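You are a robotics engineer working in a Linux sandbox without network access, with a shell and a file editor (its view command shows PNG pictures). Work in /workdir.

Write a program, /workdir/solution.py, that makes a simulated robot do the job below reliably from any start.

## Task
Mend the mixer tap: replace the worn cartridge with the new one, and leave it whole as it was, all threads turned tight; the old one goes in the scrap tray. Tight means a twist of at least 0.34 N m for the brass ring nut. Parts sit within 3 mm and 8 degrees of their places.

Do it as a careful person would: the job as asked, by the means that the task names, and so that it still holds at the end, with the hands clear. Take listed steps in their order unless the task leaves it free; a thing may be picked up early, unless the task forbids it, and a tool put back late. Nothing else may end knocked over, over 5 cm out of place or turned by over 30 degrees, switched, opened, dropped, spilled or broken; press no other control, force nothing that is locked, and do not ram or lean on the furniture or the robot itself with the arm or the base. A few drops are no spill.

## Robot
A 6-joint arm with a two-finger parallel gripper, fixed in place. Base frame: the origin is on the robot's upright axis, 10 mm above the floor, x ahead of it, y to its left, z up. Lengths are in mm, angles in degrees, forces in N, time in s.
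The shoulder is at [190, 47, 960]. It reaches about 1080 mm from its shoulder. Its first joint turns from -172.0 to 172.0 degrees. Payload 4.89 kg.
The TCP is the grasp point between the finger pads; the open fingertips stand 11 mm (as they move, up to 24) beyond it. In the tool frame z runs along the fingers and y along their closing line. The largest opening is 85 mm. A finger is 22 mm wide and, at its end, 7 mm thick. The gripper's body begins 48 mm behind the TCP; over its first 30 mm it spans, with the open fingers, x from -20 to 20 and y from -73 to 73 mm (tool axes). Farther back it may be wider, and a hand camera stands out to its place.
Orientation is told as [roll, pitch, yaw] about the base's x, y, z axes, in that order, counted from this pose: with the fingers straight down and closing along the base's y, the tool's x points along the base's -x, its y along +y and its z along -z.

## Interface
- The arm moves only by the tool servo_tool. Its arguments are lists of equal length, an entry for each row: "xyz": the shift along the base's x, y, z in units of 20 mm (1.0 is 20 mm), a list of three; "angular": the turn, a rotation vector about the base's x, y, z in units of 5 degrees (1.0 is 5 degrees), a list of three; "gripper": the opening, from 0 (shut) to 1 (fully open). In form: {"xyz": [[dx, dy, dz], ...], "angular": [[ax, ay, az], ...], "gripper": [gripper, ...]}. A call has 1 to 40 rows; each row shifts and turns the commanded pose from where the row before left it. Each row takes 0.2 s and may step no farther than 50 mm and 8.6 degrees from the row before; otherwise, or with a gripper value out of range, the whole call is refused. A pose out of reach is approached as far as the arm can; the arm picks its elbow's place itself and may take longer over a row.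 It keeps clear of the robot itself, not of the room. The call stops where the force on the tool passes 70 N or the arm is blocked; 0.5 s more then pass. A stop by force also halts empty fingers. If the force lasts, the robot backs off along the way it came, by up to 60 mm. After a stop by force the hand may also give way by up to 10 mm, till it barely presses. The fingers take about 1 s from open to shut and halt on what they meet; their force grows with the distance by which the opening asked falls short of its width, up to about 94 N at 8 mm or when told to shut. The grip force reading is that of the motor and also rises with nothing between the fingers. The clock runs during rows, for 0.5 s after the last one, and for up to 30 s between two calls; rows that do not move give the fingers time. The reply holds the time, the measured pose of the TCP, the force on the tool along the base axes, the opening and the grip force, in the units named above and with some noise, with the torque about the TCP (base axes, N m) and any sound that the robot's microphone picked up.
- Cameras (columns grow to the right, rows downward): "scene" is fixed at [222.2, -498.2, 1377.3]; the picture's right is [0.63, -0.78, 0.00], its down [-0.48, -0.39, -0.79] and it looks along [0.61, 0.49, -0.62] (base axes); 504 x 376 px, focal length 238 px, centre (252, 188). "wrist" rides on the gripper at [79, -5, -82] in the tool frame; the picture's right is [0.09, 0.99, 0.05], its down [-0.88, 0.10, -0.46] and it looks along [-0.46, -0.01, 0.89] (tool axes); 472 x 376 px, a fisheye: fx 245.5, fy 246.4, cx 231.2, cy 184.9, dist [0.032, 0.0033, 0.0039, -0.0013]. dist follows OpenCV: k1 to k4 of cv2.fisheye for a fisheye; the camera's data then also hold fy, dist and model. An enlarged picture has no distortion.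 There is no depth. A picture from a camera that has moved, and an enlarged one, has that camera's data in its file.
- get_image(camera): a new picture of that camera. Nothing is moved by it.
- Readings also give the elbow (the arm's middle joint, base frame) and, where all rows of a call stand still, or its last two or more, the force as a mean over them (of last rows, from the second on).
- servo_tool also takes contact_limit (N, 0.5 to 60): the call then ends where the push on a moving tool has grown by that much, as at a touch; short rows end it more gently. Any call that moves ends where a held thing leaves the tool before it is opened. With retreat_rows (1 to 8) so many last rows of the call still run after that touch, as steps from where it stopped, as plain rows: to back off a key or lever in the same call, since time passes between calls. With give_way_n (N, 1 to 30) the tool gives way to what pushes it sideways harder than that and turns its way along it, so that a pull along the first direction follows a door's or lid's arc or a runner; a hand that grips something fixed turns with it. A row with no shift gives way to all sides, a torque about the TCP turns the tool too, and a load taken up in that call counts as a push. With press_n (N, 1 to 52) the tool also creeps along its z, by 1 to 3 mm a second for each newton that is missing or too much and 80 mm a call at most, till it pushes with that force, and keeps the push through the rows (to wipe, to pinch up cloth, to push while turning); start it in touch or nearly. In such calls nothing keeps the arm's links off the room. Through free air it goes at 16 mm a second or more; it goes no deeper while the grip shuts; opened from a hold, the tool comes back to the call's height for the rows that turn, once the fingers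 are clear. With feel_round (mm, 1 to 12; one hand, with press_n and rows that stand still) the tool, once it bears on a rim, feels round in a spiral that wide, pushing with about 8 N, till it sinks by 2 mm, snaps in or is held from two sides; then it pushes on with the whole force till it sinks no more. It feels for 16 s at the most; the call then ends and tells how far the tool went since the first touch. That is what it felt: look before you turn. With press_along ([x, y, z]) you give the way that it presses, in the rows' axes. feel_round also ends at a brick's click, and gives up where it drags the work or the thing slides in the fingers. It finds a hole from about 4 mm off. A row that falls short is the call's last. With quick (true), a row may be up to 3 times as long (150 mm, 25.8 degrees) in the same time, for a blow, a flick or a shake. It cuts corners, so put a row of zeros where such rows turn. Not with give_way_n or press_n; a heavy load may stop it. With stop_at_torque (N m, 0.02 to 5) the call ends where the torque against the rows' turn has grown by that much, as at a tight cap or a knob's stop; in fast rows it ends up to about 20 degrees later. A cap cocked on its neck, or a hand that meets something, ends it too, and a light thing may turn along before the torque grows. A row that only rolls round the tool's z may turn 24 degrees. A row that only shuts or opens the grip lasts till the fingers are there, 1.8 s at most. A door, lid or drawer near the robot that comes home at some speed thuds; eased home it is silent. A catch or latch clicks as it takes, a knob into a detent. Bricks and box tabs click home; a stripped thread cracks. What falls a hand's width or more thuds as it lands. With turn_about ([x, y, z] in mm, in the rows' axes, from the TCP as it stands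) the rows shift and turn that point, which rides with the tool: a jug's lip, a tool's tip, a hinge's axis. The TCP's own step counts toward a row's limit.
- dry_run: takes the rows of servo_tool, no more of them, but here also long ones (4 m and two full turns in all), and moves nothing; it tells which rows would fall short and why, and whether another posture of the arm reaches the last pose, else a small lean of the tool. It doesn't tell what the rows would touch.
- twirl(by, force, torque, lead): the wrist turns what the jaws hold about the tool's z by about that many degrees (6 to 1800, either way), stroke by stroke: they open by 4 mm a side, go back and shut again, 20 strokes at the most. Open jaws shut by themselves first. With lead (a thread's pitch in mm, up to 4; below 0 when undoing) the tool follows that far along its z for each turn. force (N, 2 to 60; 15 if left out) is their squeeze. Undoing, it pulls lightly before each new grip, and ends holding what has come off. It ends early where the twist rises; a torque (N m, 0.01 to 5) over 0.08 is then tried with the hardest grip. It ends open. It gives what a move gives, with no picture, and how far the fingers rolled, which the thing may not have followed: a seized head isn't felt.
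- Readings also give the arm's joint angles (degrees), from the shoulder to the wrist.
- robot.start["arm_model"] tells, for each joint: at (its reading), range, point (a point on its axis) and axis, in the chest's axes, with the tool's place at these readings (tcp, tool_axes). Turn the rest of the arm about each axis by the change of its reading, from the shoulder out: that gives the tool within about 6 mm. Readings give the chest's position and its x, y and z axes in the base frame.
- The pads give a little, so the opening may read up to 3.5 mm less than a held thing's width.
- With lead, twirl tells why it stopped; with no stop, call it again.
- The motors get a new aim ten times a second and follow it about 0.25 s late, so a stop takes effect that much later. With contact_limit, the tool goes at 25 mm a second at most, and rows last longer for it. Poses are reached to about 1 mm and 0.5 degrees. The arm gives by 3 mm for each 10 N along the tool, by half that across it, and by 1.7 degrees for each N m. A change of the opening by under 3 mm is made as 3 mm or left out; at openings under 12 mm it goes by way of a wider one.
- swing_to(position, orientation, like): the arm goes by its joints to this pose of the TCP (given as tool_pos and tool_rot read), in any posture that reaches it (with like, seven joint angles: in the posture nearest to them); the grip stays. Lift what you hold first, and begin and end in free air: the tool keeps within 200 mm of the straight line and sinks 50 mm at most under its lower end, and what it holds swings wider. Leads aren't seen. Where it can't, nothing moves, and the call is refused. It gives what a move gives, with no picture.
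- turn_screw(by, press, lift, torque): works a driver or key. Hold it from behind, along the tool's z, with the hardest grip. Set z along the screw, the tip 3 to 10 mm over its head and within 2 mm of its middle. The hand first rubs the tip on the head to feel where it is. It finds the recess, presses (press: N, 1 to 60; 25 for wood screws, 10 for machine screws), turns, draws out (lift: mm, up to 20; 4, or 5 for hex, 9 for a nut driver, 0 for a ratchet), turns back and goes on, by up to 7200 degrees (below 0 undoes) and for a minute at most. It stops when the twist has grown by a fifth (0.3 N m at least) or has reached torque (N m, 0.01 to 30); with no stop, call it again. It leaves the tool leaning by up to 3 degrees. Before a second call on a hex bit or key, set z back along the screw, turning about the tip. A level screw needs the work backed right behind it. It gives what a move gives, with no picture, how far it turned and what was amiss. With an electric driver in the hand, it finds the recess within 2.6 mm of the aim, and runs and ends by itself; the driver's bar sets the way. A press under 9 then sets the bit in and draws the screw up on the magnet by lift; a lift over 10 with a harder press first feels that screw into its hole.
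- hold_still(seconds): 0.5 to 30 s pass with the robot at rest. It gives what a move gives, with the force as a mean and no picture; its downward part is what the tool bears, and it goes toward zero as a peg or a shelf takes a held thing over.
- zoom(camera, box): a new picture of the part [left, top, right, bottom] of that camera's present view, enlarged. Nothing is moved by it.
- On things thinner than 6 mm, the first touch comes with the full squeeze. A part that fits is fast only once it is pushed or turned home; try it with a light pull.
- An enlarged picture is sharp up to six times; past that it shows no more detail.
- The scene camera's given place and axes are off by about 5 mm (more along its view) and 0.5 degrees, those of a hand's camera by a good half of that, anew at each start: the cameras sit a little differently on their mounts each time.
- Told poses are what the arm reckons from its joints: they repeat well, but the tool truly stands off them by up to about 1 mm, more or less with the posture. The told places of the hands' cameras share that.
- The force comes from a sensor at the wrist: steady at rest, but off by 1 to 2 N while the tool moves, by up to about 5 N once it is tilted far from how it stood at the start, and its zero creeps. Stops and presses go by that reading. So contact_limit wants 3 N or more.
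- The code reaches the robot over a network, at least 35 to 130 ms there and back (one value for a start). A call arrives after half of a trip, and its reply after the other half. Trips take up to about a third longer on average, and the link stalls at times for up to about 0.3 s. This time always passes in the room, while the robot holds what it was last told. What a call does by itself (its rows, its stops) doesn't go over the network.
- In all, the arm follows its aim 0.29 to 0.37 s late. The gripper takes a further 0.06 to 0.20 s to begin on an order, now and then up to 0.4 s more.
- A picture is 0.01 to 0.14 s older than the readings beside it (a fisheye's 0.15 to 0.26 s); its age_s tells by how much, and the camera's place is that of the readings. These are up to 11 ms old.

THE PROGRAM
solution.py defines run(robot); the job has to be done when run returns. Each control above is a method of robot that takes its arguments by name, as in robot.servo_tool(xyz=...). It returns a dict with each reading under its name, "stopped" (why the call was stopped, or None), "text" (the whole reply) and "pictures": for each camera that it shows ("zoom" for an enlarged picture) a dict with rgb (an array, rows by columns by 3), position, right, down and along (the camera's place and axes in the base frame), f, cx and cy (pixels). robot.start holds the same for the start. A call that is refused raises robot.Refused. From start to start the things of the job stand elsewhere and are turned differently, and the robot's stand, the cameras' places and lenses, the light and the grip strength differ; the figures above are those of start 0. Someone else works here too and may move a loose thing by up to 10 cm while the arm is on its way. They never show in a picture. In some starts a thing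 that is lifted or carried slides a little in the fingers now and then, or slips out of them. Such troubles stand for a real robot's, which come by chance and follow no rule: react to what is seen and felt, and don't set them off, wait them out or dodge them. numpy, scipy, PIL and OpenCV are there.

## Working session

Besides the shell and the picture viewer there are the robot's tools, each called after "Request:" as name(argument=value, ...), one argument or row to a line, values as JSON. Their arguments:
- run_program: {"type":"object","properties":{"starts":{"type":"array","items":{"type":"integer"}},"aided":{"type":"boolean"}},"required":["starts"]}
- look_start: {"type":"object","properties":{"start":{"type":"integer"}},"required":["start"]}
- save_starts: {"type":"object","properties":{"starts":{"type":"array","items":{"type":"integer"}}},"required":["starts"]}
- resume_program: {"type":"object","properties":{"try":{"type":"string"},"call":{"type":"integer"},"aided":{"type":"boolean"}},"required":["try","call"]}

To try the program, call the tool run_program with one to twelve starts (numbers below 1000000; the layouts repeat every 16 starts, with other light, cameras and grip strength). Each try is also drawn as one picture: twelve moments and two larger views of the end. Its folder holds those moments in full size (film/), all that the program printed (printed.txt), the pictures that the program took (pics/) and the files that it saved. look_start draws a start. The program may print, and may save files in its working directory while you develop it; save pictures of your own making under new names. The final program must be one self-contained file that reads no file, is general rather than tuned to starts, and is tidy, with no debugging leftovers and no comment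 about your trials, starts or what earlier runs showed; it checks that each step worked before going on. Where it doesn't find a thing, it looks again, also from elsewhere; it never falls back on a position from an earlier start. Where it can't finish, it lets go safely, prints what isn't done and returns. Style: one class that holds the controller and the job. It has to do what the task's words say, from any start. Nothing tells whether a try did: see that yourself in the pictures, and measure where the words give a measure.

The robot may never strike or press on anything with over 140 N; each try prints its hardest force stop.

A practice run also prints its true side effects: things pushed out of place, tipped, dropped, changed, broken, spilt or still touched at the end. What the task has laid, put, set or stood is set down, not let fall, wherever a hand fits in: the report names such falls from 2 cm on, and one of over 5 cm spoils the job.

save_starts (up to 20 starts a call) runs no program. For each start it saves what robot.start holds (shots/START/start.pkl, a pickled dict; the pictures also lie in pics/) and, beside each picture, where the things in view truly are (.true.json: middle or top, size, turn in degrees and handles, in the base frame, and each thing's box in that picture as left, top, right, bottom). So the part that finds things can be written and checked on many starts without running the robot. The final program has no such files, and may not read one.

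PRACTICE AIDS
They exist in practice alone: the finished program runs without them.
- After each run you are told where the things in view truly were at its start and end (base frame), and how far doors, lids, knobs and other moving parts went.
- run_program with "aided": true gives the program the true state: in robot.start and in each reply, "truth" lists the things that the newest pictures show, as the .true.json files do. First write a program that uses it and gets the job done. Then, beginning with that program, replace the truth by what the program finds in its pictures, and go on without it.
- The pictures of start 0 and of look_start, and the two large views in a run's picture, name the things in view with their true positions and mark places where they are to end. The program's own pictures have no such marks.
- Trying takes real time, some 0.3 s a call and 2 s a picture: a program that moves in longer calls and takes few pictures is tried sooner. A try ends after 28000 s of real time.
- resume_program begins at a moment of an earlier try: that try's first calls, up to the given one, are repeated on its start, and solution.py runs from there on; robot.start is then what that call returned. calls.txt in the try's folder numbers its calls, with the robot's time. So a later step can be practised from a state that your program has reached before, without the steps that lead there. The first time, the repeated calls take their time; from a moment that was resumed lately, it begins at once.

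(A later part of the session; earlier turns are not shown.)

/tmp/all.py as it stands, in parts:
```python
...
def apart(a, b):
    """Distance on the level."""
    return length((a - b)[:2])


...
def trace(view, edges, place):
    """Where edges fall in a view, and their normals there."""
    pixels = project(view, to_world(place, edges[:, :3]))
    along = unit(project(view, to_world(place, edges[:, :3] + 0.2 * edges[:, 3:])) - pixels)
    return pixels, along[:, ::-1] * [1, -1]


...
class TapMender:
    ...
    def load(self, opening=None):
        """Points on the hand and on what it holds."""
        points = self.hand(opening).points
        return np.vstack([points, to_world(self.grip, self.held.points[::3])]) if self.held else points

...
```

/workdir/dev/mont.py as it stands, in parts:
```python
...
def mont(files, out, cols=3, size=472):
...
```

```bash
cd /workdir && head -5 runs/038_start144/calls.txt | cut -c1-400; ls runs/038_start144/pics | wc -l; ls runs/038_start144/pics | head -20; cat dev/trace.py; cat dev/build.sh
```

```text
1 2.1 s servo_tool
2 4.9 s servo_tool
3 5.0 s get_image
4 7.9 s servo_tool
5 8.0 s get_image
182
000_scene.json
000_scene.png
000_wrist.json
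000_wrist.png
003_wrist.json
003_wrist.png
006_wrist.json
006_wrist.png
009_wrist.json
009_wrist.png
011_wrist.json
011_wrist.png
014_wrist.json
014_wrist.png
015_zoom.json
015_zoom.png
017_wrist.json
017_wrist.png
018_zoom.json
018_zoom.png


# ---- dev tracing (appended by dev/build.sh dev/trace.py)
import pickle, time, traceback, zlib
np.set_printoptions(suppress=True, linewidth=220, precision=1)
NAMES = {'lever': 'tap lever', 'dome': 'chrome dome', 'ring nut': 'brass ring nut'}
def brief(x):
    if isinstance(x, Record):
        if hasattr(x, 'name'): return x.name
        if hasattr(x, 'p'): return f"<{x.p} t{tilt_of(x):.0f} y{heading(x.R[:, 0]):.0f}" + (f" s{x.share:.2f}>" if hasattr(x, 'share') else '>')
        return f"v{getattr(x, 'n', '')}"
    if isinstance(x, (list, tuple)): return '[' + ' '.join(brief(a) for a in x) + ']'
    if callable(x): return 'f'
    return f'{x:.1f}' if isinstance(x, float) else str(x)
class Traced(TapMender):
    def __init__(s, robot):
        s.f = open('log.txt', 'w'); s.depth = 0; s.truth = {}; s.views = []; s.events = []; s.calls = 0; s.t0 = time.time(); s.fresh = set()
        class Spy:
            start, Refused = robot.start, robot.Refused
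            def __getattr__(_, name):
                def call(**kw):
                    s.calls += 1; rep = getattr(robot, name)(**kw)
                    if 'pictures' in rep and rep['pictures']:
                        s.fresh = {t['name'] for t in rep.get('truth') or []}
                        for t in rep.get('truth') or []: s.truth[t['name']] = t
                    return rep
                return call
        super().__init__(Spy())
    def log(s, *a): print(f"{s.calls:4d} {' '*s.depth}", *a, file=s.f, flush=True)
    def view_of(s, picture):
        v = super().view_of(picture); v.n = len(s.views)
        s.views.append(dict({k: x for k, x in vars(v).items() if k not in ('tone', 'cache', 'rgb')}, jpg=cv2.imencode('.jpg', v.rgb, [1, 96, cv2.IMWRITE_JPEG_SAMPLING_FACTOR, cv2.IMWRITE_JPEG_SAMPLING_FACTOR_444])[1], call=s.calls, truth={k: s.truth[k] for k in s.fresh}))
        return v
    def note(s, rep):
        aim = s.aim; stop = super().note(rep); F = s.force()
        extra = [l[:130] for l in rep['text'].split('\n') if 'heard' in l or 'out of reach' in l]
        if stop or extra or length(F) > 3.5: s.log('.', np.array(rep['tool_pos']), 'off', rep['tool_pos'] - aim.p, 'F', F, 'T', rep['torque'], 'g', rep['grip_width'], rep['grip_force'], (stop or '')[:70], *extra)
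        return stop
    def err(s, part):
        n = NAMES.get(part.name, part.name); t = s.truth.get(n)
        if not t or not part.place: return f"truth {t and t['centre']} {t and t['tilt']}"
        c = to_world(part.place, (part.points.min(0) + part.points.max(0))/2)
        return f"{'ERR' if n in s.fresh else 'old'} {c - t['centre']} tilt {tilt_of(part.place):.0f}/{t['tilt']} yaw {wrap(heading(part.place.R[:, 0]) - t['yaw'] - 90, 360/len(part.spins)):.0f}"
    def dump(s):
        pickle.dump(dict(views=s.views, events=s.events, tap=s.tap, tray=s.tray, chart=s.chart and changed(s.chart, grid=None), mount=s.mount, truth=s.truth, start={k: v for k, v in s.robot.start.items() if k != 'pictures'}), open('trace.pkl', 'wb'))
def spy(name, quiet=False):
    def method(s, *a, **kw):
        if not quiet: s.log(name, *[brief(x) for x in a], *[f'{k}={brief(v)}' for k, v in kw.items()])
        s.depth += 1; n0 = len(s.views); part = s.held if name == 'check_grip' else a[0] if name in ('recheck', 'inspect') else None; before = part and part.place
        if name == 'check_grip': before = carried(s.grip, frame(), s.pose())
        r = 'raised'
        try: r = getattr(TapMender, name)(s, *a, **kw)
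        except (Upset, Failure) as e: s.log('!!', name, str(e)[:90]); raise
        finally:
            s.depth -= 1
            if part:
                s.log('=', name, part.name, brief(r), brief(part.place), f'v{n0}', s.err(part))
                s.events.append(dict(kind=name, part=part.name, before=before, place=part.place, result=r, views=list(range(n0, len(s.views))), others={p.name: p.place for p in s.placed(part)}))
        if not part and r is not None: s.log('=', name, brief(r))
        if name == 'survey':
            s.log('tap', brief(s.tap), s.tap.scale*100, f'{s.tap.score:.2f}', 'mount', s.mount, s.err(s.dome), 'tray', brief(s.tray))
        return r
    setattr(Traced, name, method)
for n in 'drag_out survey find pick_up set_down offer unscrew screw_on press_on recover take_off scrap put_on find_slots guesses'.split(): spy(n)
for n in 'find_tap recheck inspect check_grip choose_grasp stroke proud touch_down search_round search_tap'.split(): spy(n, True)
def run(robot):
    job = Traced(robot)
    import io, contextlib; out = io.StringIO()
    try:
        with contextlib.redirect_stdout(out): job.mend()
        rows = out.getvalue().splitlines(); job.log('\n'.join(['PRINTED'] + rows)); print(len(rows) - 1, 'retries;', rows[-1][:70])
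    except Exception: job.log(traceback.format_exc()); print(traceback.format_exc()[-900:])
    job.dump(); print('calls', job.calls, 'pics', len(job.views), 'real', int(time.time() - job.t0))
#!/bin/bash
cd /workdir; cat src/[0-9]*.py "$@" > solution.py; python3 -m py_compile solution.py && wc -l solution.py
```

```bash
cd /workdir; for d in runs/0{19,20,21,24,27,28,30,36}_start*; do [ -f $d/log.txt ] && { l=$(grep -E "= inspect dome" $d/log.txt | sed -E 's/.*inspect dome (True|False|raised).*/\1 &/' | awk '{printf "%s:%s ", substr($1,1,1), $NF}'); echo "${d##*/} $l"; }; done | awk '{ if ($0 ~ /F:/ || $NF !~ /:-?[0-5]$/) print }' | cut -c1-200
```

```text
019_start10 
019_start11 
019_start3 
020_start13 T:0 F:90 T:5 T:-2 
020_start17 
027_start62 T:-1 T:-3 T:-5 T:-6 
027_start67 
028_start131 
030_start163 
030_start81 T:0 T:1 T:1 F:0 T:0 T:-0 
```

```bash
cd /workdir && cat dev/lib.py | head -60; cat dev/mont.py; cat dev/edit.py
```

```text
import pickle, glob, sys, time
sys.path.insert(0,'/workdir/dev'); from mont import mont
open('/tmp/all.py','w').write(''.join(open(f).read() for f in sorted(glob.glob('/workdir/src/[0-9]*.py')))); exec(compile(open('/tmp/all.py').read(),'/tmp/all.py','exec'))
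def survey(path):
    d=pickle.load(open(path,'rb')); V={}
    for e in d['log']:
        v=make_view(e['pic']) if e['tag']=='scene' else make_view(e['pic'],tool_pose(e['pos'],*e['rot'][::-1]),round(e['g']))
        V.setdefault(e['tag'],[]).append(v)
    t=d['truth']; z0=t['new cartridge']['foot_top_z'][0]; L=t['tap lever']; s=L['size'][1]/106
    return V,t,frame(at_height(t['chrome dome']['centre'],z0),euler(L['yaw']+90),(s,s,(L['foot_top_z'][1]-z0)/148)),d['start']
SURVEYS=sorted(glob.glob('/workdir/runs/01[67]_*/data.pkl'))
def draw(view,items=(),k=1,mask=False):
    im=cv2.resize(view.rgb[...,::-1],None,fx=k,fy=k,interpolation=cv2.INTER_CUBIC)
    if mask:
        m=cv2.resize(usable(view),None,fx=k,fy=k); im[m==0,0]=np.minimum(im[m==0,0].astype(int)+90,255)
    for it in items:
        e=outline(view,it[0],it[1],it[2] if len(it)>2 else ())
        if not len(e): continue
        p,n=trace(view,e,it[1]); t=n[:,::-1]*[1,-1]
        for a,b in zip(p,t): cv2.line(im,tuple((((a-b*1.0)+.5)*k*16-8).astype(int)),tuple((((a+b*1.0)+.5)*k*16-8).astype(int)),(0,255,0),1,cv2.LINE_AA,4)
    return im
def calibrated(path):
    import os
    V,t,T,s=survey(path); c=path.replace('data.pkl','cal.pkl')
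    if not os.path.exists(c): pickle.dump(calibrate(V['midz']+V['nearz'],T),open(c,'wb'))
    T,e=pickle.load(open(c,'rb'))
    return {k:[v if k=='scene' else remounted(changed(v,cache={}),e) for v in vs] for k,vs in V.items()},t,T,s
def draw_chart(ch,t=None,H=None):
    H=ch.heights if H is None else H
    im=cv2.applyColorMap(np.clip(H*0.75,0,255).astype(np.uint8),cv2.COLORMAP_TURBO); im[H==0]=200; im[~ch.top&(H==0)]=90
    im=cv2.resize(im,None,fx=2,fy=2,interpolation=cv2.INTER_NEAREST)
    for n,x in (t or {}).items():
        c=np.array(x.get('centre') or x['top']); q=c+box_corners((-x['size'][0]/2,x['size'][0]/2),(-x['size'][1]/2,x['size'][1]/2),(0,))@euler(x['yaw']).T
        q=((q[[0,1,3,2]]-ch.grid[0,0])[:,1::-1]/CELL*2+1).astype(np.int32); cv2.polylines(im,[q],True,(0,0,0))
        if len(x['size'])>2 and n not in('tap lever','chrome dome'):
            m=np.zeros(im.shape[:2],np.uint8); cv2.fillPoly(m,[q],1); m=m[::2,::2]>0
            cv2.putText(im,f"{x['size'][2]:.0f}/{H[m].max() if m.any() else -1:.0f}",tuple(int(a) for a in q.max(0)),0,0.38,(0,0,0))
    return im
np.set_printoptions(suppress=True,linewidth=220,precision=1)
def trace_of(run):
    d=Record(**pickle.load(open(glob.glob(f'/workdir/runs/{run}/trace.pkl')[0],'rb')))
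    def V(i):
        v=Record(**d.views[i]); v.rgb=cv2.imdecode(v.jpg,1); v.tone=np.log(v.rgb.astype(np.float32)+30)*100; v.cache={}; return v
    d.V=V
    if d.chart: d.chart.grid=level_grid(d.tap.p,550,CELL)
    return d
def brief(x): return f"<{x.p} t{tilt_of(x):.0f} y{heading(x.R[:, 0]):.0f} s{getattr(x,'share',0):.2f} q{getattr(x,'score',0):.2f}>"
def mender(run, event):
    """A TapMender in the state after an event of a trace (no robot)."""
    d=trace_of(run); e=d.events[event]; v=d.V(e['views'][-1]); m=TapMender.__new__(TapMender)
    st=dict(d.start); v0=d.V(0); st['pictures']={'scene':dict(position=[0,-500,1500]),'wrist':dict(rgb=v0.rgb,position=v0.eye,right=v0.axes[0],down=v0.axes[1],along=v0.axes[2],f=v0.focal[0],fy=v0.focal[1],cx=v0.centre[0]+.5,cy=v0.centre[1]+.5,dist=v0.dist,model='fisheye')}
    m.__init__(Record(start=st)); m.eye=to_local(v0.hand,v0.eye); m.lens=v0
    m.tap,m.tray,m.chart,m.mount,m.aim,m.opening=d.tap,d.tray,d.chart,d.mount,v.hand,v.opening-3
    for p in m.parts:
        p.place=e['place'] if p.name==e['part'] else e['others'].get(p.name)
        if p.name==e['part'] and e['kind']=='check_grip': m.held=p; m.grip=carried(p.place,v.hand,frame())
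    return m,d
import sys, numpy as np, cv2
def mont(files, out, cols=3, size=472):
    ims=[]
    for f in files:
        im = cv2.imread(f) if isinstance(f,str) else f
        if im is None: im=np.zeros((size,size,3),np.uint8)
        s=size/max(im.shape[:2]); im=cv2.resize(im,None,fx=s,fy=s,interpolation=cv2.INTER_AREA if s<1 else cv2.INTER_CUBIC)
        c=np.zeros((size,size,3),np.uint8); c[:min(size,im.shape[0]),:min(size,im.shape[1])]=im[:size,:size]
        if isinstance(f,str): cv2.putText(c,'/'.join(f.split('/')[-2:])[-36:],(3,12),0,0.4,(0,255,0),1)
        ims.append(c)
    while len(ims)%cols: ims.append(np.zeros((size,size,3),np.uint8))
    cv2.imwrite(out,np.vstack([np.hstack(ims[i:i+cols]) for i in range(0,len(ims),cols)]))
if __name__=='__main__':
    mont(sys.argv[4:], sys.argv[1], int(sys.argv[2]), int(sys.argv[3]))
import glob
def sub(old,new,count=1):
    hits=[f for f in sorted(glob.glob('/workdir/src/*.py'))+['/workdir/dev/trace.py'] if old in open(f).read()]
    assert len(hits)==1,(len(hits),old[:60]); s=open(hits[0]).read(); assert count==0 or s.count(old)==count,(s.count(old),old[:60])
    open(hits[0],'w').write(s.replace(old,new))
def redef(name,new):
    import re
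    for f in sorted(glob.glob('/workdir/src/*.py')):
        s=open(f).read(); m=re.search(r'^( *)def '+name+r'\(',s,re.M)
        if m:
            ind=len(m.group(1)); e=re.search(r'\n\n+(?= {0,%d}\S)'%ind,s[m.start():]); end=m.start()+e.start() if e else len(s.rstrip('\n'))
            if new: s=s[:m.start()]+new.strip('\n')+s[end:]
            else: s=s[:m.start()].rstrip('\n')+s[end:]
            open(f,'w').write(s); return
    raise KeyError(name)
```

```bash
cd /workdir && grep -n -E "dome" runs/030_start81/log.txt | cut -c1-170; echo; grep -n -E "dome" runs/020_start13/log.txt | cut -c1-170; echo;  grep -n -E "dome" runs/027_start62/log.txt | cut -c1-170
```

```text
25:  61  take_off dome
26:  61   find dome
28:  66    = inspect dome True <[ 868.3 -276.4  741.1] t0 y0 s0.89> v26 ERR [0.3 0.6 0.3] tilt 0/0 yaw 0
29:  66   pick_up dome f
31:  68    = recheck dome True <[ 868.  -276.2  741.4] t0 y0 s0.88> v28 ERR [-0.   0.8  0.6] tilt 0/0 yaw 0
34:  74    = check_grip dome 0.5 <[ 867.9 -276.   807.8] t0 y0 s0.83> v29 ERR [-0.1  1.  -0. ] tilt 0/0 yaw 0
36:  77    = check_grip dome 0.8 <[ 743.9 -172.2  688. ] t0 y0 s0.83> v30 ERR [0.8 0.7 0.2] tilt 0/1 yaw 0
40:  84  take_off dome
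41:  84   find dome
43:  90    = inspect dome True <[ 742.3 -171.6  672.1] t0 y1 s0.90> v31 ERR [0.3 0.4 0.3] tilt 0/0 yaw 1
186: 315  put_on dome
187: 315   find dome
189: 320    = inspect dome True <[ 742.2 -171.6  672.2] t0 y1 s0.91> v65 ERR [0.2 0.4 0.4] tilt 0/0 yaw 1
191: 320   offer dome
192: 320    pick_up dome f
194: 322     = recheck dome False <[ 742.2 -171.6  672.2] t0 y1 s0.91> v67 ERR [-99.8   2.4   0.4] tilt 0/0 yaw 1
195: 322     !! pick_up the dome has been moved
196: 322    !! offer the dome has been moved
197: 322   !! put_on the dome has been moved
199: 325  put_on dome
200: 325   find dome
202: 330    = inspect dome False None v68 truth [842.0, -174.0, 690.0] 0
203: 331    guesses dome
207: 337    = inspect dome True <[ 841.8 -173.5  672.2] t0 y0 s0.91> v72 ERR [-0.2  0.5  0.4] tilt 0/0 yaw 0
209: 337   offer dome
210: 337    pick_up dome f
212: 339     = recheck dome True <[ 841.7 -173.4  672.2] t0 y-0 s0.87> v74 ERR [-0.3  0.6  0.5] tilt 0/0 yaw -0
214: 344     = check_grip dome 0.6 <[ 841.6 -173.5  686.2] t0 y-0 s0.85> v75 ERR [-0.4  0.6 -0.6] tilt 0/0 yaw -0
215: 347    = check_grip dome 0.3 <[ 869.1 -276.7  811.4] t0 y0 s0.84> v76 ERR [ 0.1  0.2 -0.4] tilt 0/0 yaw 0
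217: 353    = check_grip dome 0.3 <[ 868.7 -277.3  785.2] t0 y-0 s0.84> v77 ERR [-0.3  0.5 -0.6] tilt 0/0 yaw -0
221: 366  put_on dome
222: 366   find dome
224: 372    = inspect dome True <[ 868.2 -276.3  741.2] t0 y-0 s0.90> v78 ERR [0.2 0.7 0.4] tilt 0/0 yaw -0
261:Trying again: the dome has been moved

25:  59  take_off dome
26:  59   find dome
28:  65    = inspect dome True <[ 688.8 -446.   801.2] t0 y-84 s0.93> v24 ERR [-0.2  0.   0.5] tilt 0/0 yaw 0
29:  65   pick_up dome
31:  67    = recheck dome True <[ 688.7 -445.9  801.7] t0 y-84 s0.89> v26 ERR [-0.3  0.1  0.9] tilt 0/0 yaw 0
34:  73    = check_grip dome 0.5 <[ 688.8 -445.9  871.5] t1 y-84 s0.82> v27 ERR [-0.3  0.3  0.7] tilt 1/0 yaw 0
41:  78  take_off dome
42:  78   find dome
44:  83    = inspect dome False None v28 truth [347.0, -913.0, 754.0] 90
45:  84    guesses dome
49:  90    = inspect dome True <[ 348.8 -931.7  753.6] t90 y-154 s0.76> v32 ERR [-0.3  0.4 -0.4] tilt 90/90 yaw 5
50:  90   stand_up dome
51:  90    pick_up dome f
53:  92     = recheck dome True <[ 348.6 -931.5  753.7] t90 y124 s0.89> v34 ERR [-0.5  0.7 -0.2] tilt 90/90 yaw -2
55:  97     = check_grip dome 0.6 <[ 349.  -931.2  767.9] t90 y128 s0.83> v35 ERR [-0.2  0.9 -0.1] tilt 90/90 yaw 2
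58: 100     = check_grip dome 0.8 <[ 313.9 -791.1  759.2] t35 y49 s0.78> v36 ERR [-0.4  0.5 -0.1] tilt 35/36 yaw 6
62: 105  take_off dome
63: 105   find dome
65: 110    = inspect dome True <[ 303.9 -794.1  728.5] t0 y49 s0.93> v37 ERR [-0.1 -0.1  0.8] tilt 0/0 yaw -2

24:  62  take_off dome
25:  62   find dome
27:  67    = inspect dome True <[ 721.8 -295.3  790.9] t0 y-1 s0.89> v26 ERR [-0.2  0.7  2.6] tilt 0/0 yaw -1
28:  67   pick_up dome f
30:  69    = recheck dome True <[ 721.6 -295.3  791.8] t0 y-1 s0.87> v28 ERR [-0.4  0.7  3.5] tilt 0/0 yaw -1
33:  75    = check_grip dome 0.7 <[ 721.5 -295.   856.6] t1 y-1 s0.81> v29 ERR [-0.6  1.1  3.2] tilt 1/0 yaw -2
35:  77    = check_grip dome 0.3 <[ 746.3 -150.   740.9] t0 y-0 s0.83> v30 ERR [-0.7  0.9  3.6] tilt 0/0 yaw -1
39:  85  take_off dome
40:  85   find dome
42:  90    = inspect dome True <[ 747.5 -150.7  724.1] t0 y-1 s0.92> v31 ERR [-0.5  0.3  2.7] tilt 0/0 yaw -3
180: 298  put_on dome
181: 298   find dome
183: 303    = inspect dome True <[ 747.9 -151.1  723.3] t0 y-3 s0.83> v68 ERR [-0.1 -0.1  2. ] tilt 0/0 yaw -5
185: 303   offer dome
186: 303    pick_up dome f
188: 305     = recheck dome True <[ 747.2 -150.8  724.3] t0 y-3 s0.89> v70 ERR [-0.8  0.2  2.9] tilt 0/0 yaw -5
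190: 310     = check_grip dome 0.6 <[ 747.2 -150.5  738. ] t0 y-3 s0.86> v71 ERR [-0.9  0.6  3.6] tilt 0/0 yaw -5
191: 312    = check_grip dome 0.8 <[ 721.6 -295.6  860.2] t0 y0 s0.83> v72 ERR [-0.5  0.5  3.8] tilt 0/0 yaw -6
193: 318    = check_grip dome 0.8 <[ 722.  -295.9  834. ] t0 y0 s0.83> v73 ERR [-0.1  0.1  3.6] tilt 0/1 yaw -6
201: 334  put_on dome
202: 334   find dome
204: 339    = inspect dome True <[ 722.  -295.5  790.9] t0 y-1 s0.89> v74 ERR [-0.   0.5  2.5] tilt 0/0 yaw -6
```

```bash
cd /workdir && cat > /tmp/zz.py <<'E'
import glob, json, sys
sys.path.insert(0,'dev'); from mont import mont
for st in (144,371):
    fs=sorted(glob.glob(f'runs/038_start{st}/pics/*_zoom.png'))
    print(st,len(fs))
    n=len(fs)
    mont(fs[-30:-6], f'/tmp/m{st}.png', 6, 220)
E
python3 /tmp/zz.py
```

```text
144 73
371 74
```

View /tmp/m144.png

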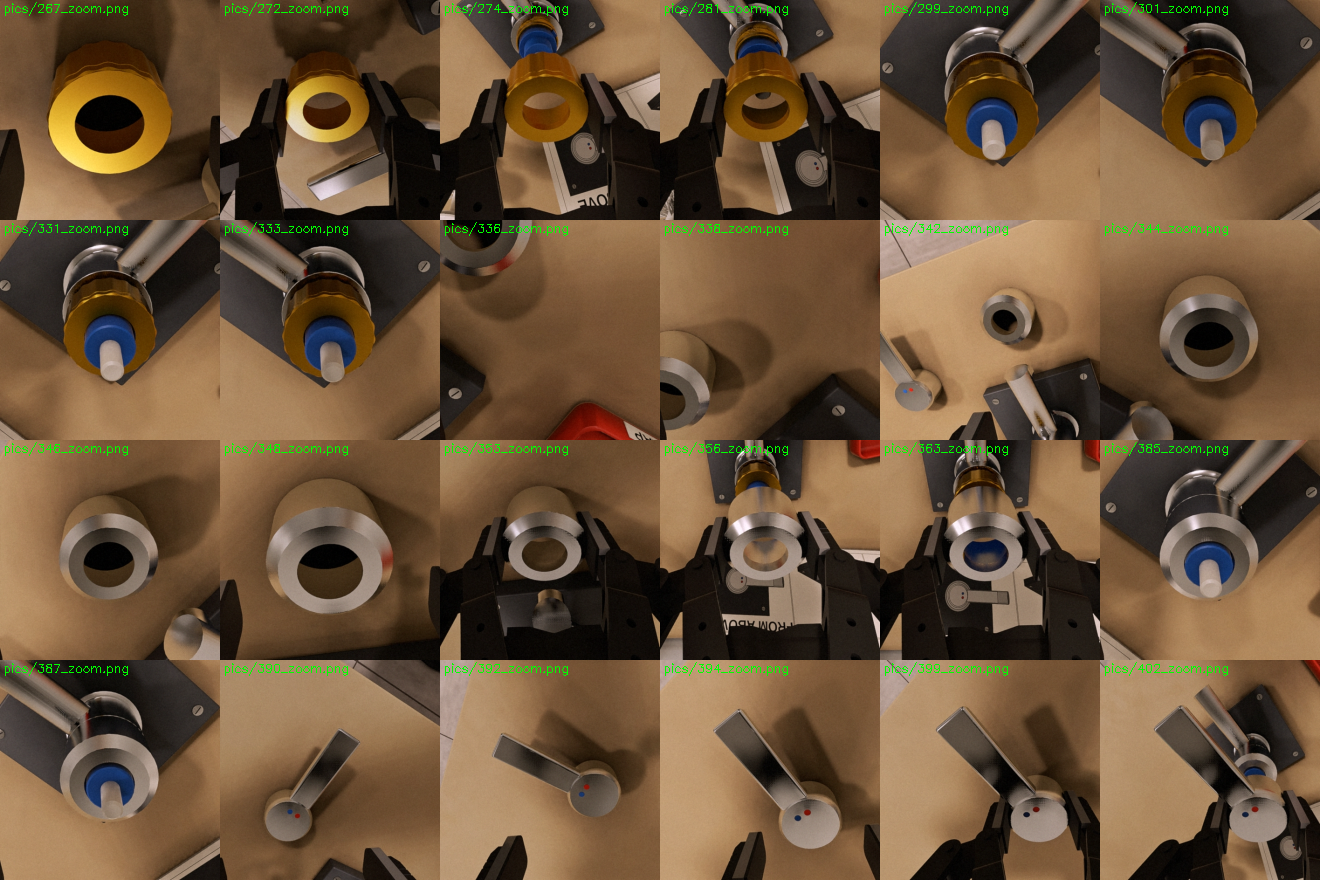

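```bash
cd /workdir && sed -n 60,344p src/60_control.py
```

```text
            self.aim = self.pose()
        return stop

    def drive(self, poses, still=2, **options):
        """Sends poses as rows, with some still rows after them. Gives whether a stop that was asked for came."""
        poses = [self.aim, *poses]
        poses += poses[-1:] * still
        for first in range(0, len(poses) - 1, 40):
            rows = list(zip(poses[first:], poses[first + 1:first + 41]))
            reply = self.robot.servo_tool(xyz=[((b.p - a.p) / 20).tolist() for a, b in rows],
                                          angular=[(turn_between(a, b) / 5).tolist() for a, b in rows],
                                          gripper=[float(self.opening / self.WIDE)] * len(rows), **options)
            self.aim = frame(rows[-1][1].p, rows[-1][1].R)
            stop = self.note(reply)
            if stop and "asked" in stop:
                return True
            if stop and "left the tool" in stop and not self.held:
                return self.move(poses[-1], pace=5, **options)
            if stop:
                raise (OutOfReach if "out of reach" in stop else Upset)(stop)
        return False

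    def move(self, *goals, pace=25, **options):
        poses = [self.aim]
        for goal in goals:
            poses += steps_to(self.arm, poses[-1], goal, pace)
        return self.drive(poses[1:], **options)

    def trim(self, slack=0.4):
        """In free air, takes up what the tool stands off its aim."""
        for _ in range(3):
            goal, now = self.aim, self.pose()
            if length(goal.p - now.p) < slack and length(turn_between(now, goal)) < 0.6:
                return
            if length(self.force()) > 10:
                raise Upset("the hand leans on something")
            self.aim = now
            self.move(goal)

    def set_fingers(self, opening):
        wider, self.opening = opening > self.opening, float(np.clip(opening, 0, self.WIDE))
        self.drive([], still=3)
        if wider:
            self.aim = self.pose()

    def gripping(self):
        """Whether something keeps the fingers from the opening that was asked."""
        return self.reading["grip_width"] > self.opening + 1

    def room(self, without=(), floor=0.0, column=True):
        """The free space over the table. Some parts, all under a floor, or the tap's column may be left out."""
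        heights = self.chart.heights.copy()
        outside = beyond_tray(self.tray, self.chart.grid)
        heights[outside < 0] = np.where(outside > -12, TRAY_RIM, TRAY_FLOOR)[outside < 0]
        points = np.vstack([to_world(self.tap, BODY_POINTS)] + [points_of(p) for p in self.placed(*without)])
        if not column:
            local = to_local(self.tap, points)
            points = points[(np.hypot(local[:, 0], local[:, 1]) > 31) | (local[:, 2] < 50)]
        paint(self.chart, heights, points)
        heights[heights < floor + 3] = 0
        return free_space(self.chart, heights)

    def placed(self, *without):
        return [part for part in self.parts if part.place and not any(part is p for p in (*without, self.held))]

    def load(self, opening=None):
        """Points on the hand and on what it holds."""
        points = self.hand(opening).points
        return np.vstack([points, to_world(self.grip, self.held.points[::3])]) if self.held else points

    def travel(self, goal):
        """Goes to a pose over whatever stands between. Where the arm falls short, it backs off and shuns that pose."""
        near = length(goal.p - self.aim.p) < 6 and length(turn_between(self.aim, goal)) < 4
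        way = [goal] if near else route(self.room(), self.arm, self.aim, goal, self.load())
        try:
            self.move(*way, pace=20)
        except OutOfReach:
            self.arm.barred.append(posture(self.arm, goal.p, goal.R[:, 2]).head)
            passed = way[:np.argmin([length(pose.p - self.aim.p) for pose in way])]
            self.move(*passed[:-5:-1])
            raise
        self.trim(1.2)

    def touch_down(self, goal, limit=5):
        """Creeps to a pose, or to a touch on the way. Gives how far it stayed short."""
        for _ in range(2):
            if not self.move(goal, pace=2.5, contact_limit=limit) or length(goal.p - self.pose().p) < 10:
                break
        return length(goal.p - self.pose().p)

    def push(self, force, lowest):
        """Goes down, giving way sideways, until it pushes with a force, gets to a height or hears a snap."""
        for _ in range(45):
            felt, gap = self.force(), self.pose().p[2] - lowest
            if felt[2] > force or gap < 0.2 or "snap" in self.heard:
                return
            aside = np.clip(felt[:2] / 12, -1, 1) * (length(felt[:2]) > 2)
            self.drive([shifted(self.aim, at_height(aside, -np.clip(min((force - felt[2]) / 3.3, gap + 1), 1, 3.5)))])

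    def ease(self):
        """Takes the load off the arm."""
        self.move(self.pose(), pace=5)

    # Looking

    def view_of(self, picture):
        return remounted(make_view(picture, self.pose(), round(self.reading["grip_width"])), self.mount)

    def glance(self):
        return self.view_of(self.robot.get_image(camera="wrist")["pictures"]["wrist"])

    def look(self, points, radius):
        """An enlarged wrist picture of all that lies within a radius of some points."""
        now = self.pose()
        lens = changed(self.lens, eye=to_world(now, self.eye), axes=self.lens.axes @ self.lens.hand.R @ now.R.T)
        ball = radius * unit(lattice(*((axis, 1) for axis in np.eye(3))))
        pixels = project(lens, (ball[:, None] + points).reshape(-1, 3))
        size = np.array(lens.rgb.shape[1::-1])
        half = np.clip(np.ptp(pixels, axis=0).max() / 2, 40, size.min() / 2)
        middle = np.clip((pixels.min(0) + pixels.max(0)) / 2, half, size - half)
        box = [int(v) for v in (*(middle - half), *(middle + half))]
        return self.view_of(self.robot.zoom(camera="wrist", box=box)["pictures"]["zoom"])

    def bearing(self, point):
        return heading(point - self.arm.root)

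    def lookouts(self, point, rise, turned_by):
        """The poses over a point that the arm has room for, the handiest first."""
        room = self.room()
        options = itertools.product((0, 30, 60, 100, 150, 210, 280), range(-150, 151, 30), (0, 60))
        for extra, yaw, aside in sorted(options, key=lambda o: o[0] + 0.9 * abs(wrap(o[1] - turned_by)) + 2 * o[2]):
            pose = tool_pose(point + (rise + extra) * UP, self.bearing(point) + yaw)
            pose = within_reach(self.arm, shifted(pose, -aside * pose.R[:, 0]))
            if reachable(self.arm, pose) and clearance(room, self.arm, pose, self.load()) >= 16:
                yield pose

    def go_over(self, point, rise, turned_by=0.0, part=None):
        """Brings the hand over a point, so that the camera sees it if that can be. Gives whether there was room."""
        room, options = self.room([part]), (point, rise, turned_by)
        seeing = (pose for pose in self.lookouts(*options) if in_sight(room, to_world(pose, self.eye), point))
        pose = next(itertools.chain(seeing, self.lookouts(*options)), None)
        if pose:
            self.travel(pose)
        return bool(pose)

    def screens(self, part):
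        """The known things that may hide a part."""
        return [(BODY, self.tap)] + [(other.shape, other.place) for other in self.placed(part)]

    # Getting to know the workplace

    def aloft(self, bearing, radius=550):
        return at_height(self.arm.root + radius * towards(bearing), self.home.p[2] + 120)

    def rise(self):
        """Takes the hand high up, with the wrist on top. From behind the mast the arm swings before it draws in."""
        first, radius = self.bearing(self.aim.p), apart(self.aim.p, self.arm.root)
        if self.reading["joint angles"][5] < 0:
            self.turn_wrist_up(float(np.clip(first, -75, 75)))
        else:
            for bearing in np.copysign(np.arange(abs(first) - 5, 85, -5), first):
                self.try_for(changed(self.aim, p=self.aloft(bearing, radius)))
        self.try_for(changed(self.aim, p=self.aloft(self.bearing(self.aim.p))))

    def turn_wrist_up(self, bearing):
        for radius, roll in itertools.product((550, 480, 620), (0, 90, -90)):
            position, joints = self.aloft(bearing, radius).tolist(), [bearing, 0, 0, 80, 80, 90, roll]
            with suppress(self.robot.Refused):
                self.note(self.robot.swing_to(position=position, orientation=[0, 0, bearing - roll], like=joints))
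                self.aim = self.pose()
            if self.reading["joint angles"][5] > 0:
                return
        raise Failure("the arm can't be brought into its working posture")

    def find_tap(self, skew):
        """Looks from high up, first where the scene camera shows a red tray, then all round."""
        table, taps = self.home.p[2] - 350, []
        scene = make_view(self.robot.start["pictures"]["scene"])
        trays = trays_in([scene], level_grid(at_height(self.arm.root, table), 1200, 8))
        for bearing in [self.bearing(tray.p) - 10 for tray in trays[:2]] + [-20, 20, -60, 60, -100]:
            views = []
            for aside in (-14, 14):
                self.try_for(tool_pose(self.aloft(bearing + aside + skew), bearing, -15))
                views.append(self.glance())
            ahead = self.arm.root + 750 * towards(bearing)
            for square in dark_squares(views, ahead, 420, table + np.arange(-120, 141, 20), 3):
                taps.append(tap_at(views, square))
                if taps[-1].score > 0.43:
                    return taps[-1]
        best = max(taps, key=lambda tap: tap.score)
        if best.score < 0.35:
            raise Upset("the tap wasn't found")
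        return best

    def try_for(self, pose):
        """Goes as near to a pose as the arm can, ducking a little if the robot's own frame is in the way."""
        for duck in (0, 20, 45):
            goal = shifted(pose, -duck * UP)
            with suppress(OutOfReach):
                if duck and goal.p[2] < self.aim.p[2]:
                    self.move(changed(self.aim, p=at_height(self.aim.p, goal.p[2])))
                self.move(*(within_reach(self.arm, p) for p in steps_to(self.arm, self.aim, goal, 30)), pace=35)
                return
            self.drive([])
            if apart(self.aim.p, pose.p) < 50:
                return

    def survey(self, skew):
        """Measures the tap and the camera's mount, maps the table, and finds the tray and the new cartridge."""
        tap, wide, close = self.find_tap(skew), [], []
        bearing = self.bearing(tap.p)
        for angle in np.clip((bearing - 26, bearing + 26), -80, 80):
            self.try_for(tool_pose(at_height(self.arm.root + 350 * towards(angle), tap.p[2] + 440), angle))
            wide.append(self.glance())
        for aside in (210, -210, 0, 400, -400):
            self.try_for(tool_pose(tap.p + euler(bearing) @ (-110, aside + 5 * skew, 440), bearing, -10))
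            wide.append(self.glance())
            if len(close) < 3:
                close.append(self.look(tap.p + 60 * UP, 135))
            if len(close) == 3 and self.spot_tray(wide, tap.p):
                break
        else:
            raise Upset("the scrap tray wasn't found")
        self.tap = fit_tap(close, tap, ROUGH_TAP, (10, 6, 4, 2, 2))
        if self.tap.score < 0.3:
            raise Upset("the tap isn't where it seemed to be")
        self.take_stock(wide)
        self.go_over(self.tray.p, 300)
        wide.append(self.glance())
        for turned_by, rise in ((0, 130), (-90, 55), (0, 55), (90, 55)):
            self.go_over(to_world(self.tap, 148 * UP), rise, turned_by + 3 * skew, self.lever)
            wide.append(self.glance())
            close.append(self.look(self.tap.p + 70 * UP, 100))
        tap, mount = calibrate(close, self.tap)
        if tap.score < 0.45:
            raise Upset("the tap couldn't be measured")
        self.tap, self.mount = tap, mount
        wide = [remounted(changed(view, cache={}), mount) for view in wide]
        self.spot_tray(wide, tap.p)
        self.take_stock(wide)

    def get_bearings(self):
        """Surveys the workplace, again from other places if need be."""
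        for skew in (0, 9, -9):
            try:
                self.rise()
                return self.survey(skew)
            except Upset as upset:
                print(f"Looking again: {upset}")
                self.try_for(changed(self.aim, p=at_height(self.aim.p, self.home.p[2] + 120)))
        raise Failure("the workplace couldn't be made out")

    def spot_tray(self, views, near):
        """Notes the tray if the views show it round a point of the table."""
        trays = [tray for tray in trays_in(views, level_grid(near + 14 * UP, 550, 3)) if tray.doubt < 0.65]
        self.tray = trays[0] if trays else self.tray
        return bool(trays)

    def take_stock(self, views):
        """Maps the table and notes where the things of the job are; only the other things stay on the map."""
        self.chart = chart_table(views, self.tap)
        grid, heights = self.chart.grid, self.chart.heights
        for part in (self.lever, self.dome, self.nut, self.worn):
            part.place = self.seat_of(part)
        local = to_local(self.tap, grid)
        away = np.minimum(beyond_plate(self.tap, grid) - 20, beyond_tray(self.tray, grid) - 28)
        heights[(away < 0) | ((abs(local[..., 0] + 60) < 62) & (abs(local[..., 1]) < 24))] = 0
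        self.spot_new(views)
        remnants = (away < 45) & ~ndimage.binary_dilation(ndimage.binary_opening(heights > 40, disc(2)), disc(3))
        heights[remnants] = np.minimum(heights[remnants], 40)

    def spot_new(self, views):
        """Notes roughly where the new cartridge is, if the views show it, and takes it off the map."""
        spot = blue_spot(views, self.chart)
        if spot is not None:
            self.new.place = frame(spot, np.eye(3), self.tap.scale)
            away = np.linalg.norm(self.chart.grid - spot, axis=2)
            self.chart.heights[(away < 36) | ((away < 70) & (self.chart.heights < 45))] = 0
        return spot

    def seat_of(self, part, spin=0):
        return frame(to_world(self.tap, part.seat * UP), self.tap.R @ euler(spin), self.tap.scale)

    def on_tap(self, part):
        return apart(middle_of(part), self.tap.p) < 16 and part.place.p[2] > self.tap.p[2] + 45
```

```bash
cd /workdir && cat src/10_geometry.py | sed -n 1,105p; sed -n '/^def fit(/,/^def search/p' src/30_views.py; sed -n '/^def search/,$p' src/30_views.py
```

```text
"""Mends a mixer tap: takes off its lever, dome and ring nut, changes the cartridge and puts all back.

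Things are found by laying the edges of their models on those in the wrist camera's pictures. A height map of
the table keeps the arm clear of the rest. Every step starts from a fresh look at its part and is repeated
until such a look shows it done, so a part that has slipped or been moved is simply found and taken again.
"""

import itertools
from contextlib import suppress
from functools import lru_cache
from types import SimpleNamespace as Record

import cv2
import numpy as np
from scipy import ndimage
from scipy.spatial import ConvexHull
from scipy.spatial.transform import Rotation

UP = np.array([0.0, 0.0, 1.0])
FINGERS_DOWN = np.diag([-1.0, 1.0, -1.0])


# ---------------------------------------------------------------- geometry

def unit(v):
    v = np.asarray(v, float)
    return v / (np.linalg.norm(v, axis=-1, keepdims=True) + 1e-12)


def length(v):
    return float(np.linalg.norm(v))


def cross(a, b):
    return np.array([a[1] * b[2] - a[2] * b[1], a[2] * b[0] - a[0] * b[2], a[0] * b[1] - a[1] * b[0]])


def wrap(angle, period=360.0):
    return (angle + period / 2) % period - period / 2


def heading(v):
    return float(np.degrees(np.arctan2(v[1], v[0])))


def towards(angle):
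    return np.array([np.cos(np.radians(angle)), np.sin(np.radians(angle)), 0.0])


def between(a, b):
    return float(np.degrees(np.arccos(np.clip(unit(a) @ unit(b), -1, 1))))


def at_height(p, z):
    return np.array([p[0], p[1], z], float)


def turn(vector):
    """Rotation matrix of a rotation vector in degrees."""
    return cv2.Rodrigues(np.radians(np.asarray(vector, float)))[0]


def euler(yaw, pitch=0.0, roll=0.0):
    return turn([0, 0, yaw]) @ turn([0, pitch, 0]) @ turn([roll, 0, 0])


def frame(p=(0, 0, 0), R=np.eye(3), scale=(1, 1, 1)):
    return Record(p=np.array(p, float), R=R, scale=np.array(scale, float))


def to_world(f, points):
    return (points * f.scale) @ f.R.T + f.p


def to_local(f, points):
    return ((points - f.p) @ f.R) / f.scale


def changed(record, **fields):
    return Record(**{**vars(record), **fields})


def shifted(f, by):
    return changed(f, p=f.p + by)


def carried(f, before, after):
    """Where a frame gets to when it rides on another one."""
    R = after.R @ before.R.T
    return changed(f, p=after.p + R @ (f.p - before.p), R=R @ f.R)


def turn_between(a, b):
    return Rotation.from_matrix(b.R @ a.R.T).as_rotvec(degrees=True)


def apart(a, b):
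    """Distance on the level."""
    return length((a - b)[:2])


def lattice(*spans):
    """All sums of whole steps: each span is a step (a vector) and how many to take either way."""
    counts = np.array(list(itertools.product(*(range(-n, n + 1) for _, n in spans))))
    return counts @ np.array([step for step, _ in spans], float)
def fit(scene, spread, reaches, x=None):
    """Fits parameters, zero to within spread at first, so that modelled edges meet pictured ones.

    scene(parameters) lists (view, shape, frame, other things). Gives the parameters, the share
    of the edge points in view that lie on an edge of the picture, and how many are in view.
    """
    spread = np.asarray(spread, float)
    x = np.zeros(len(spread)) if x is None else x
    for reach in reaches:
        matches = [match_edges(view, shape, place, reach, others) for view, shape, place, others in scene(x)]
        x = solve(scene, matches, spread, x, reach / 3)
    met = sum(np.minimum(m.weights * 2.5, 1)[np.abs(misfit(m, view, place)) < max(0.45, 0.9 / m.zoom)].sum()
              for m, (view, _, place, _) in zip(matches, scene(x)))
    count = sum(m.count for m in matches)
    return x, float(met / (count + 10)), count


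def edge_field(view, blur):
    """The directions of the edges near each pixel, as vectors at twice their normal's angle."""
    if "edges" not in view.cache:
        dy, dx = np.gradient(smoothed(view, 0.8), axis=(0, 1))
        doubled = np.stack([(dx * dx - dy * dy).sum(2), (2 * dx * dy).sum(2)], -1)
        size = np.linalg.norm(doubled, axis=2) ** 0.5
        angle = np.arctan2(doubled[..., 1], doubled[..., 0]) / 2
        pixels, normals = np.stack(np.indices(size.shape)[::-1], -1), np.stack([np.cos(angle), np.sin(angle)], -1)
        ridge = (size >= sample(size, pixels + normals)) & (size > sample(size, pixels - normals)) & (usable(view) > 0)
        strength = np.maximum(size - max(0.8, 1.5 * np.percentile(size[usable(view) > 0], 35)), 0)
        view.cache["edges"] = (unit(doubled) * (ridge * strength / (strength + 3))[..., None]).astype(np.float32)
    key = ("edges", 1.3 ** round(np.log(max(blur, 1)) / np.log(1.3)))
    if key not in view.cache:
        field = cv2.GaussianBlur(view.cache["edges"], (0, 0), key[1]) * 2.5 * key[1]
        view.cache[key] = field / np.maximum(1, np.linalg.norm(field, axis=2, keepdims=True))
    return view.cache[key]


def agreement(view, shape, place, shifts, slack, others=(), most=90):
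    """How well a shape's edges meet the picture's to within slack (mm), for each of some shifts."""
    edges = outline(view, shape, place, others)
    if len(edges) < 4:
        return np.zeros(len(shifts))
    chosen = edges[np.linspace(0, len(edges) - 1, min(most, len(edges))).astype(int)]
    nx, ny = trace(view, chosen, place)[1].T
    points = to_world(place, chosen[:, :3])
    blur = slack * magnification(view, points.mean(0))
    field = sample(edge_field(view, blur), project(view, points + shifts[:, None]))
    return (field[..., 0] @ (nx * nx - ny * ny) + field[..., 1] @ (2 * nx * ny)) * len(edges) ** 0.5 / len(chosen)


def search(views, shape, places, shifts, slack, others=()):
def search(views, shape, places, shifts, slack, others=()):
    """The frames, each at its best shift, from the best to the worst."""
    found = []
    for place in places:
        scores = sum(agreement(view, shape, place, shifts, slack, others) for view in views) / len(views)
        found.append(changed(place, p=place.p + shifts[scores.argmax()], score=float(scores.max())))
    return sorted(found, key=lambda place: -place.score)


def weakest_share(view, shape, place, others):
    """The share of a shape's edges that a picture bears out, for the direction of edges where it is least."""
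    match = match_edges(view, shape, place, 1.2, others)
    met = match.normals[(np.abs(misfit(match, view, place)) < max(0.8, 1.2 / match.zoom)) & (match.weights > 0.25)]
    normals = trace(view, outline(view, shape, place, others), place)[1]
    return np.linalg.eigvals(np.linalg.solve(normals.T @ normals + np.eye(2), met.T @ met)).real.min()
```

```bash
cd /workdir && cat > /tmp/mv.py <<'E'
import sys; sys.path.insert(0,'/workdir/dev')
from lib import *
for f in sorted(glob.glob('/workdir/runs/0[23]*/trace.pkl')):
    run=f.split('/')[-2]
    if run[:3] not in ('021','024','027','028','030','036'): continue
    d=pickle.load(open(f,'rb')); last={}
    for v in d['views']:
        for n,t in v['truth'].items():
            if 'centre' not in t: continue
            c=np.array(t['centre'])
            if n in last:
                c0,t0,call0=last[n]
                if 25<apart(c,c0)<110 and abs(c[2]-c0[2])<1.5 and t['tilt']<2 and t0['tilt']<2 and c[2]<d['tap'].p[2]+45:
                    print(run,n,call0,v['call'],'moved',round(apart(c,c0)),'yaw',t0['yaw'],'->',t['yaw'])
            last[n]=(c,t,v['call'])
E
python3 /tmp/mv.py
```

```text
021_start3 tap lever 447 449 moved 74 yaw -135.0 -> -131.0
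024_start38 tap lever 350 353 moved 102 yaw -89.0 -> -97.0
027_start62 tap lever 344 346 moved 99 yaw -90.0 -> -93.0
030_start147 brass ring nut 272 274 moved 62 yaw -4.0 -> -4.0
030_start81 chrome dome 320 322 moved 100 yaw -90.0 -> -90.0
036_start85 brass ring nut 232 234 moved 96 yaw 30.0 -> 31.0
036_start91 tap lever 361 364 moved 96 yaw -89.0 -> -91.0
036_start92 tap lever 342 344 moved 57 yaw -59.0 -> -66.0
036_start94 brass ring nut 230 232 moved 58 yaw -93.0 -> -93.0
036_start95 tap lever 333 335 moved 72 yaw -90.0 -> -92.0
036_start96 brass ring nut 230 232 moved 59 yaw 65.0 -> 65.0
```

```bash
cd /workdir && cmp solution.py /tmp/plain_037.py && cp /tmp/plain_037.py dev/plain_037.py.bak; grep -n "facing" src/*.py; grep -n "self.held = \|self.held.place, self.held\|part.place, self.held" src/*.py
```

```text
src/60_control.py:39:        self.tap = self.tray = self.chart = self.held = self.grip = None
src/70_handling.py:331:        part.place, self.held = carried(self.grip, frame(), self.pose()), None
src/80_job.py:176:            self.held.place, self.held = carried(self.grip, frame(), self.pose()), None
```

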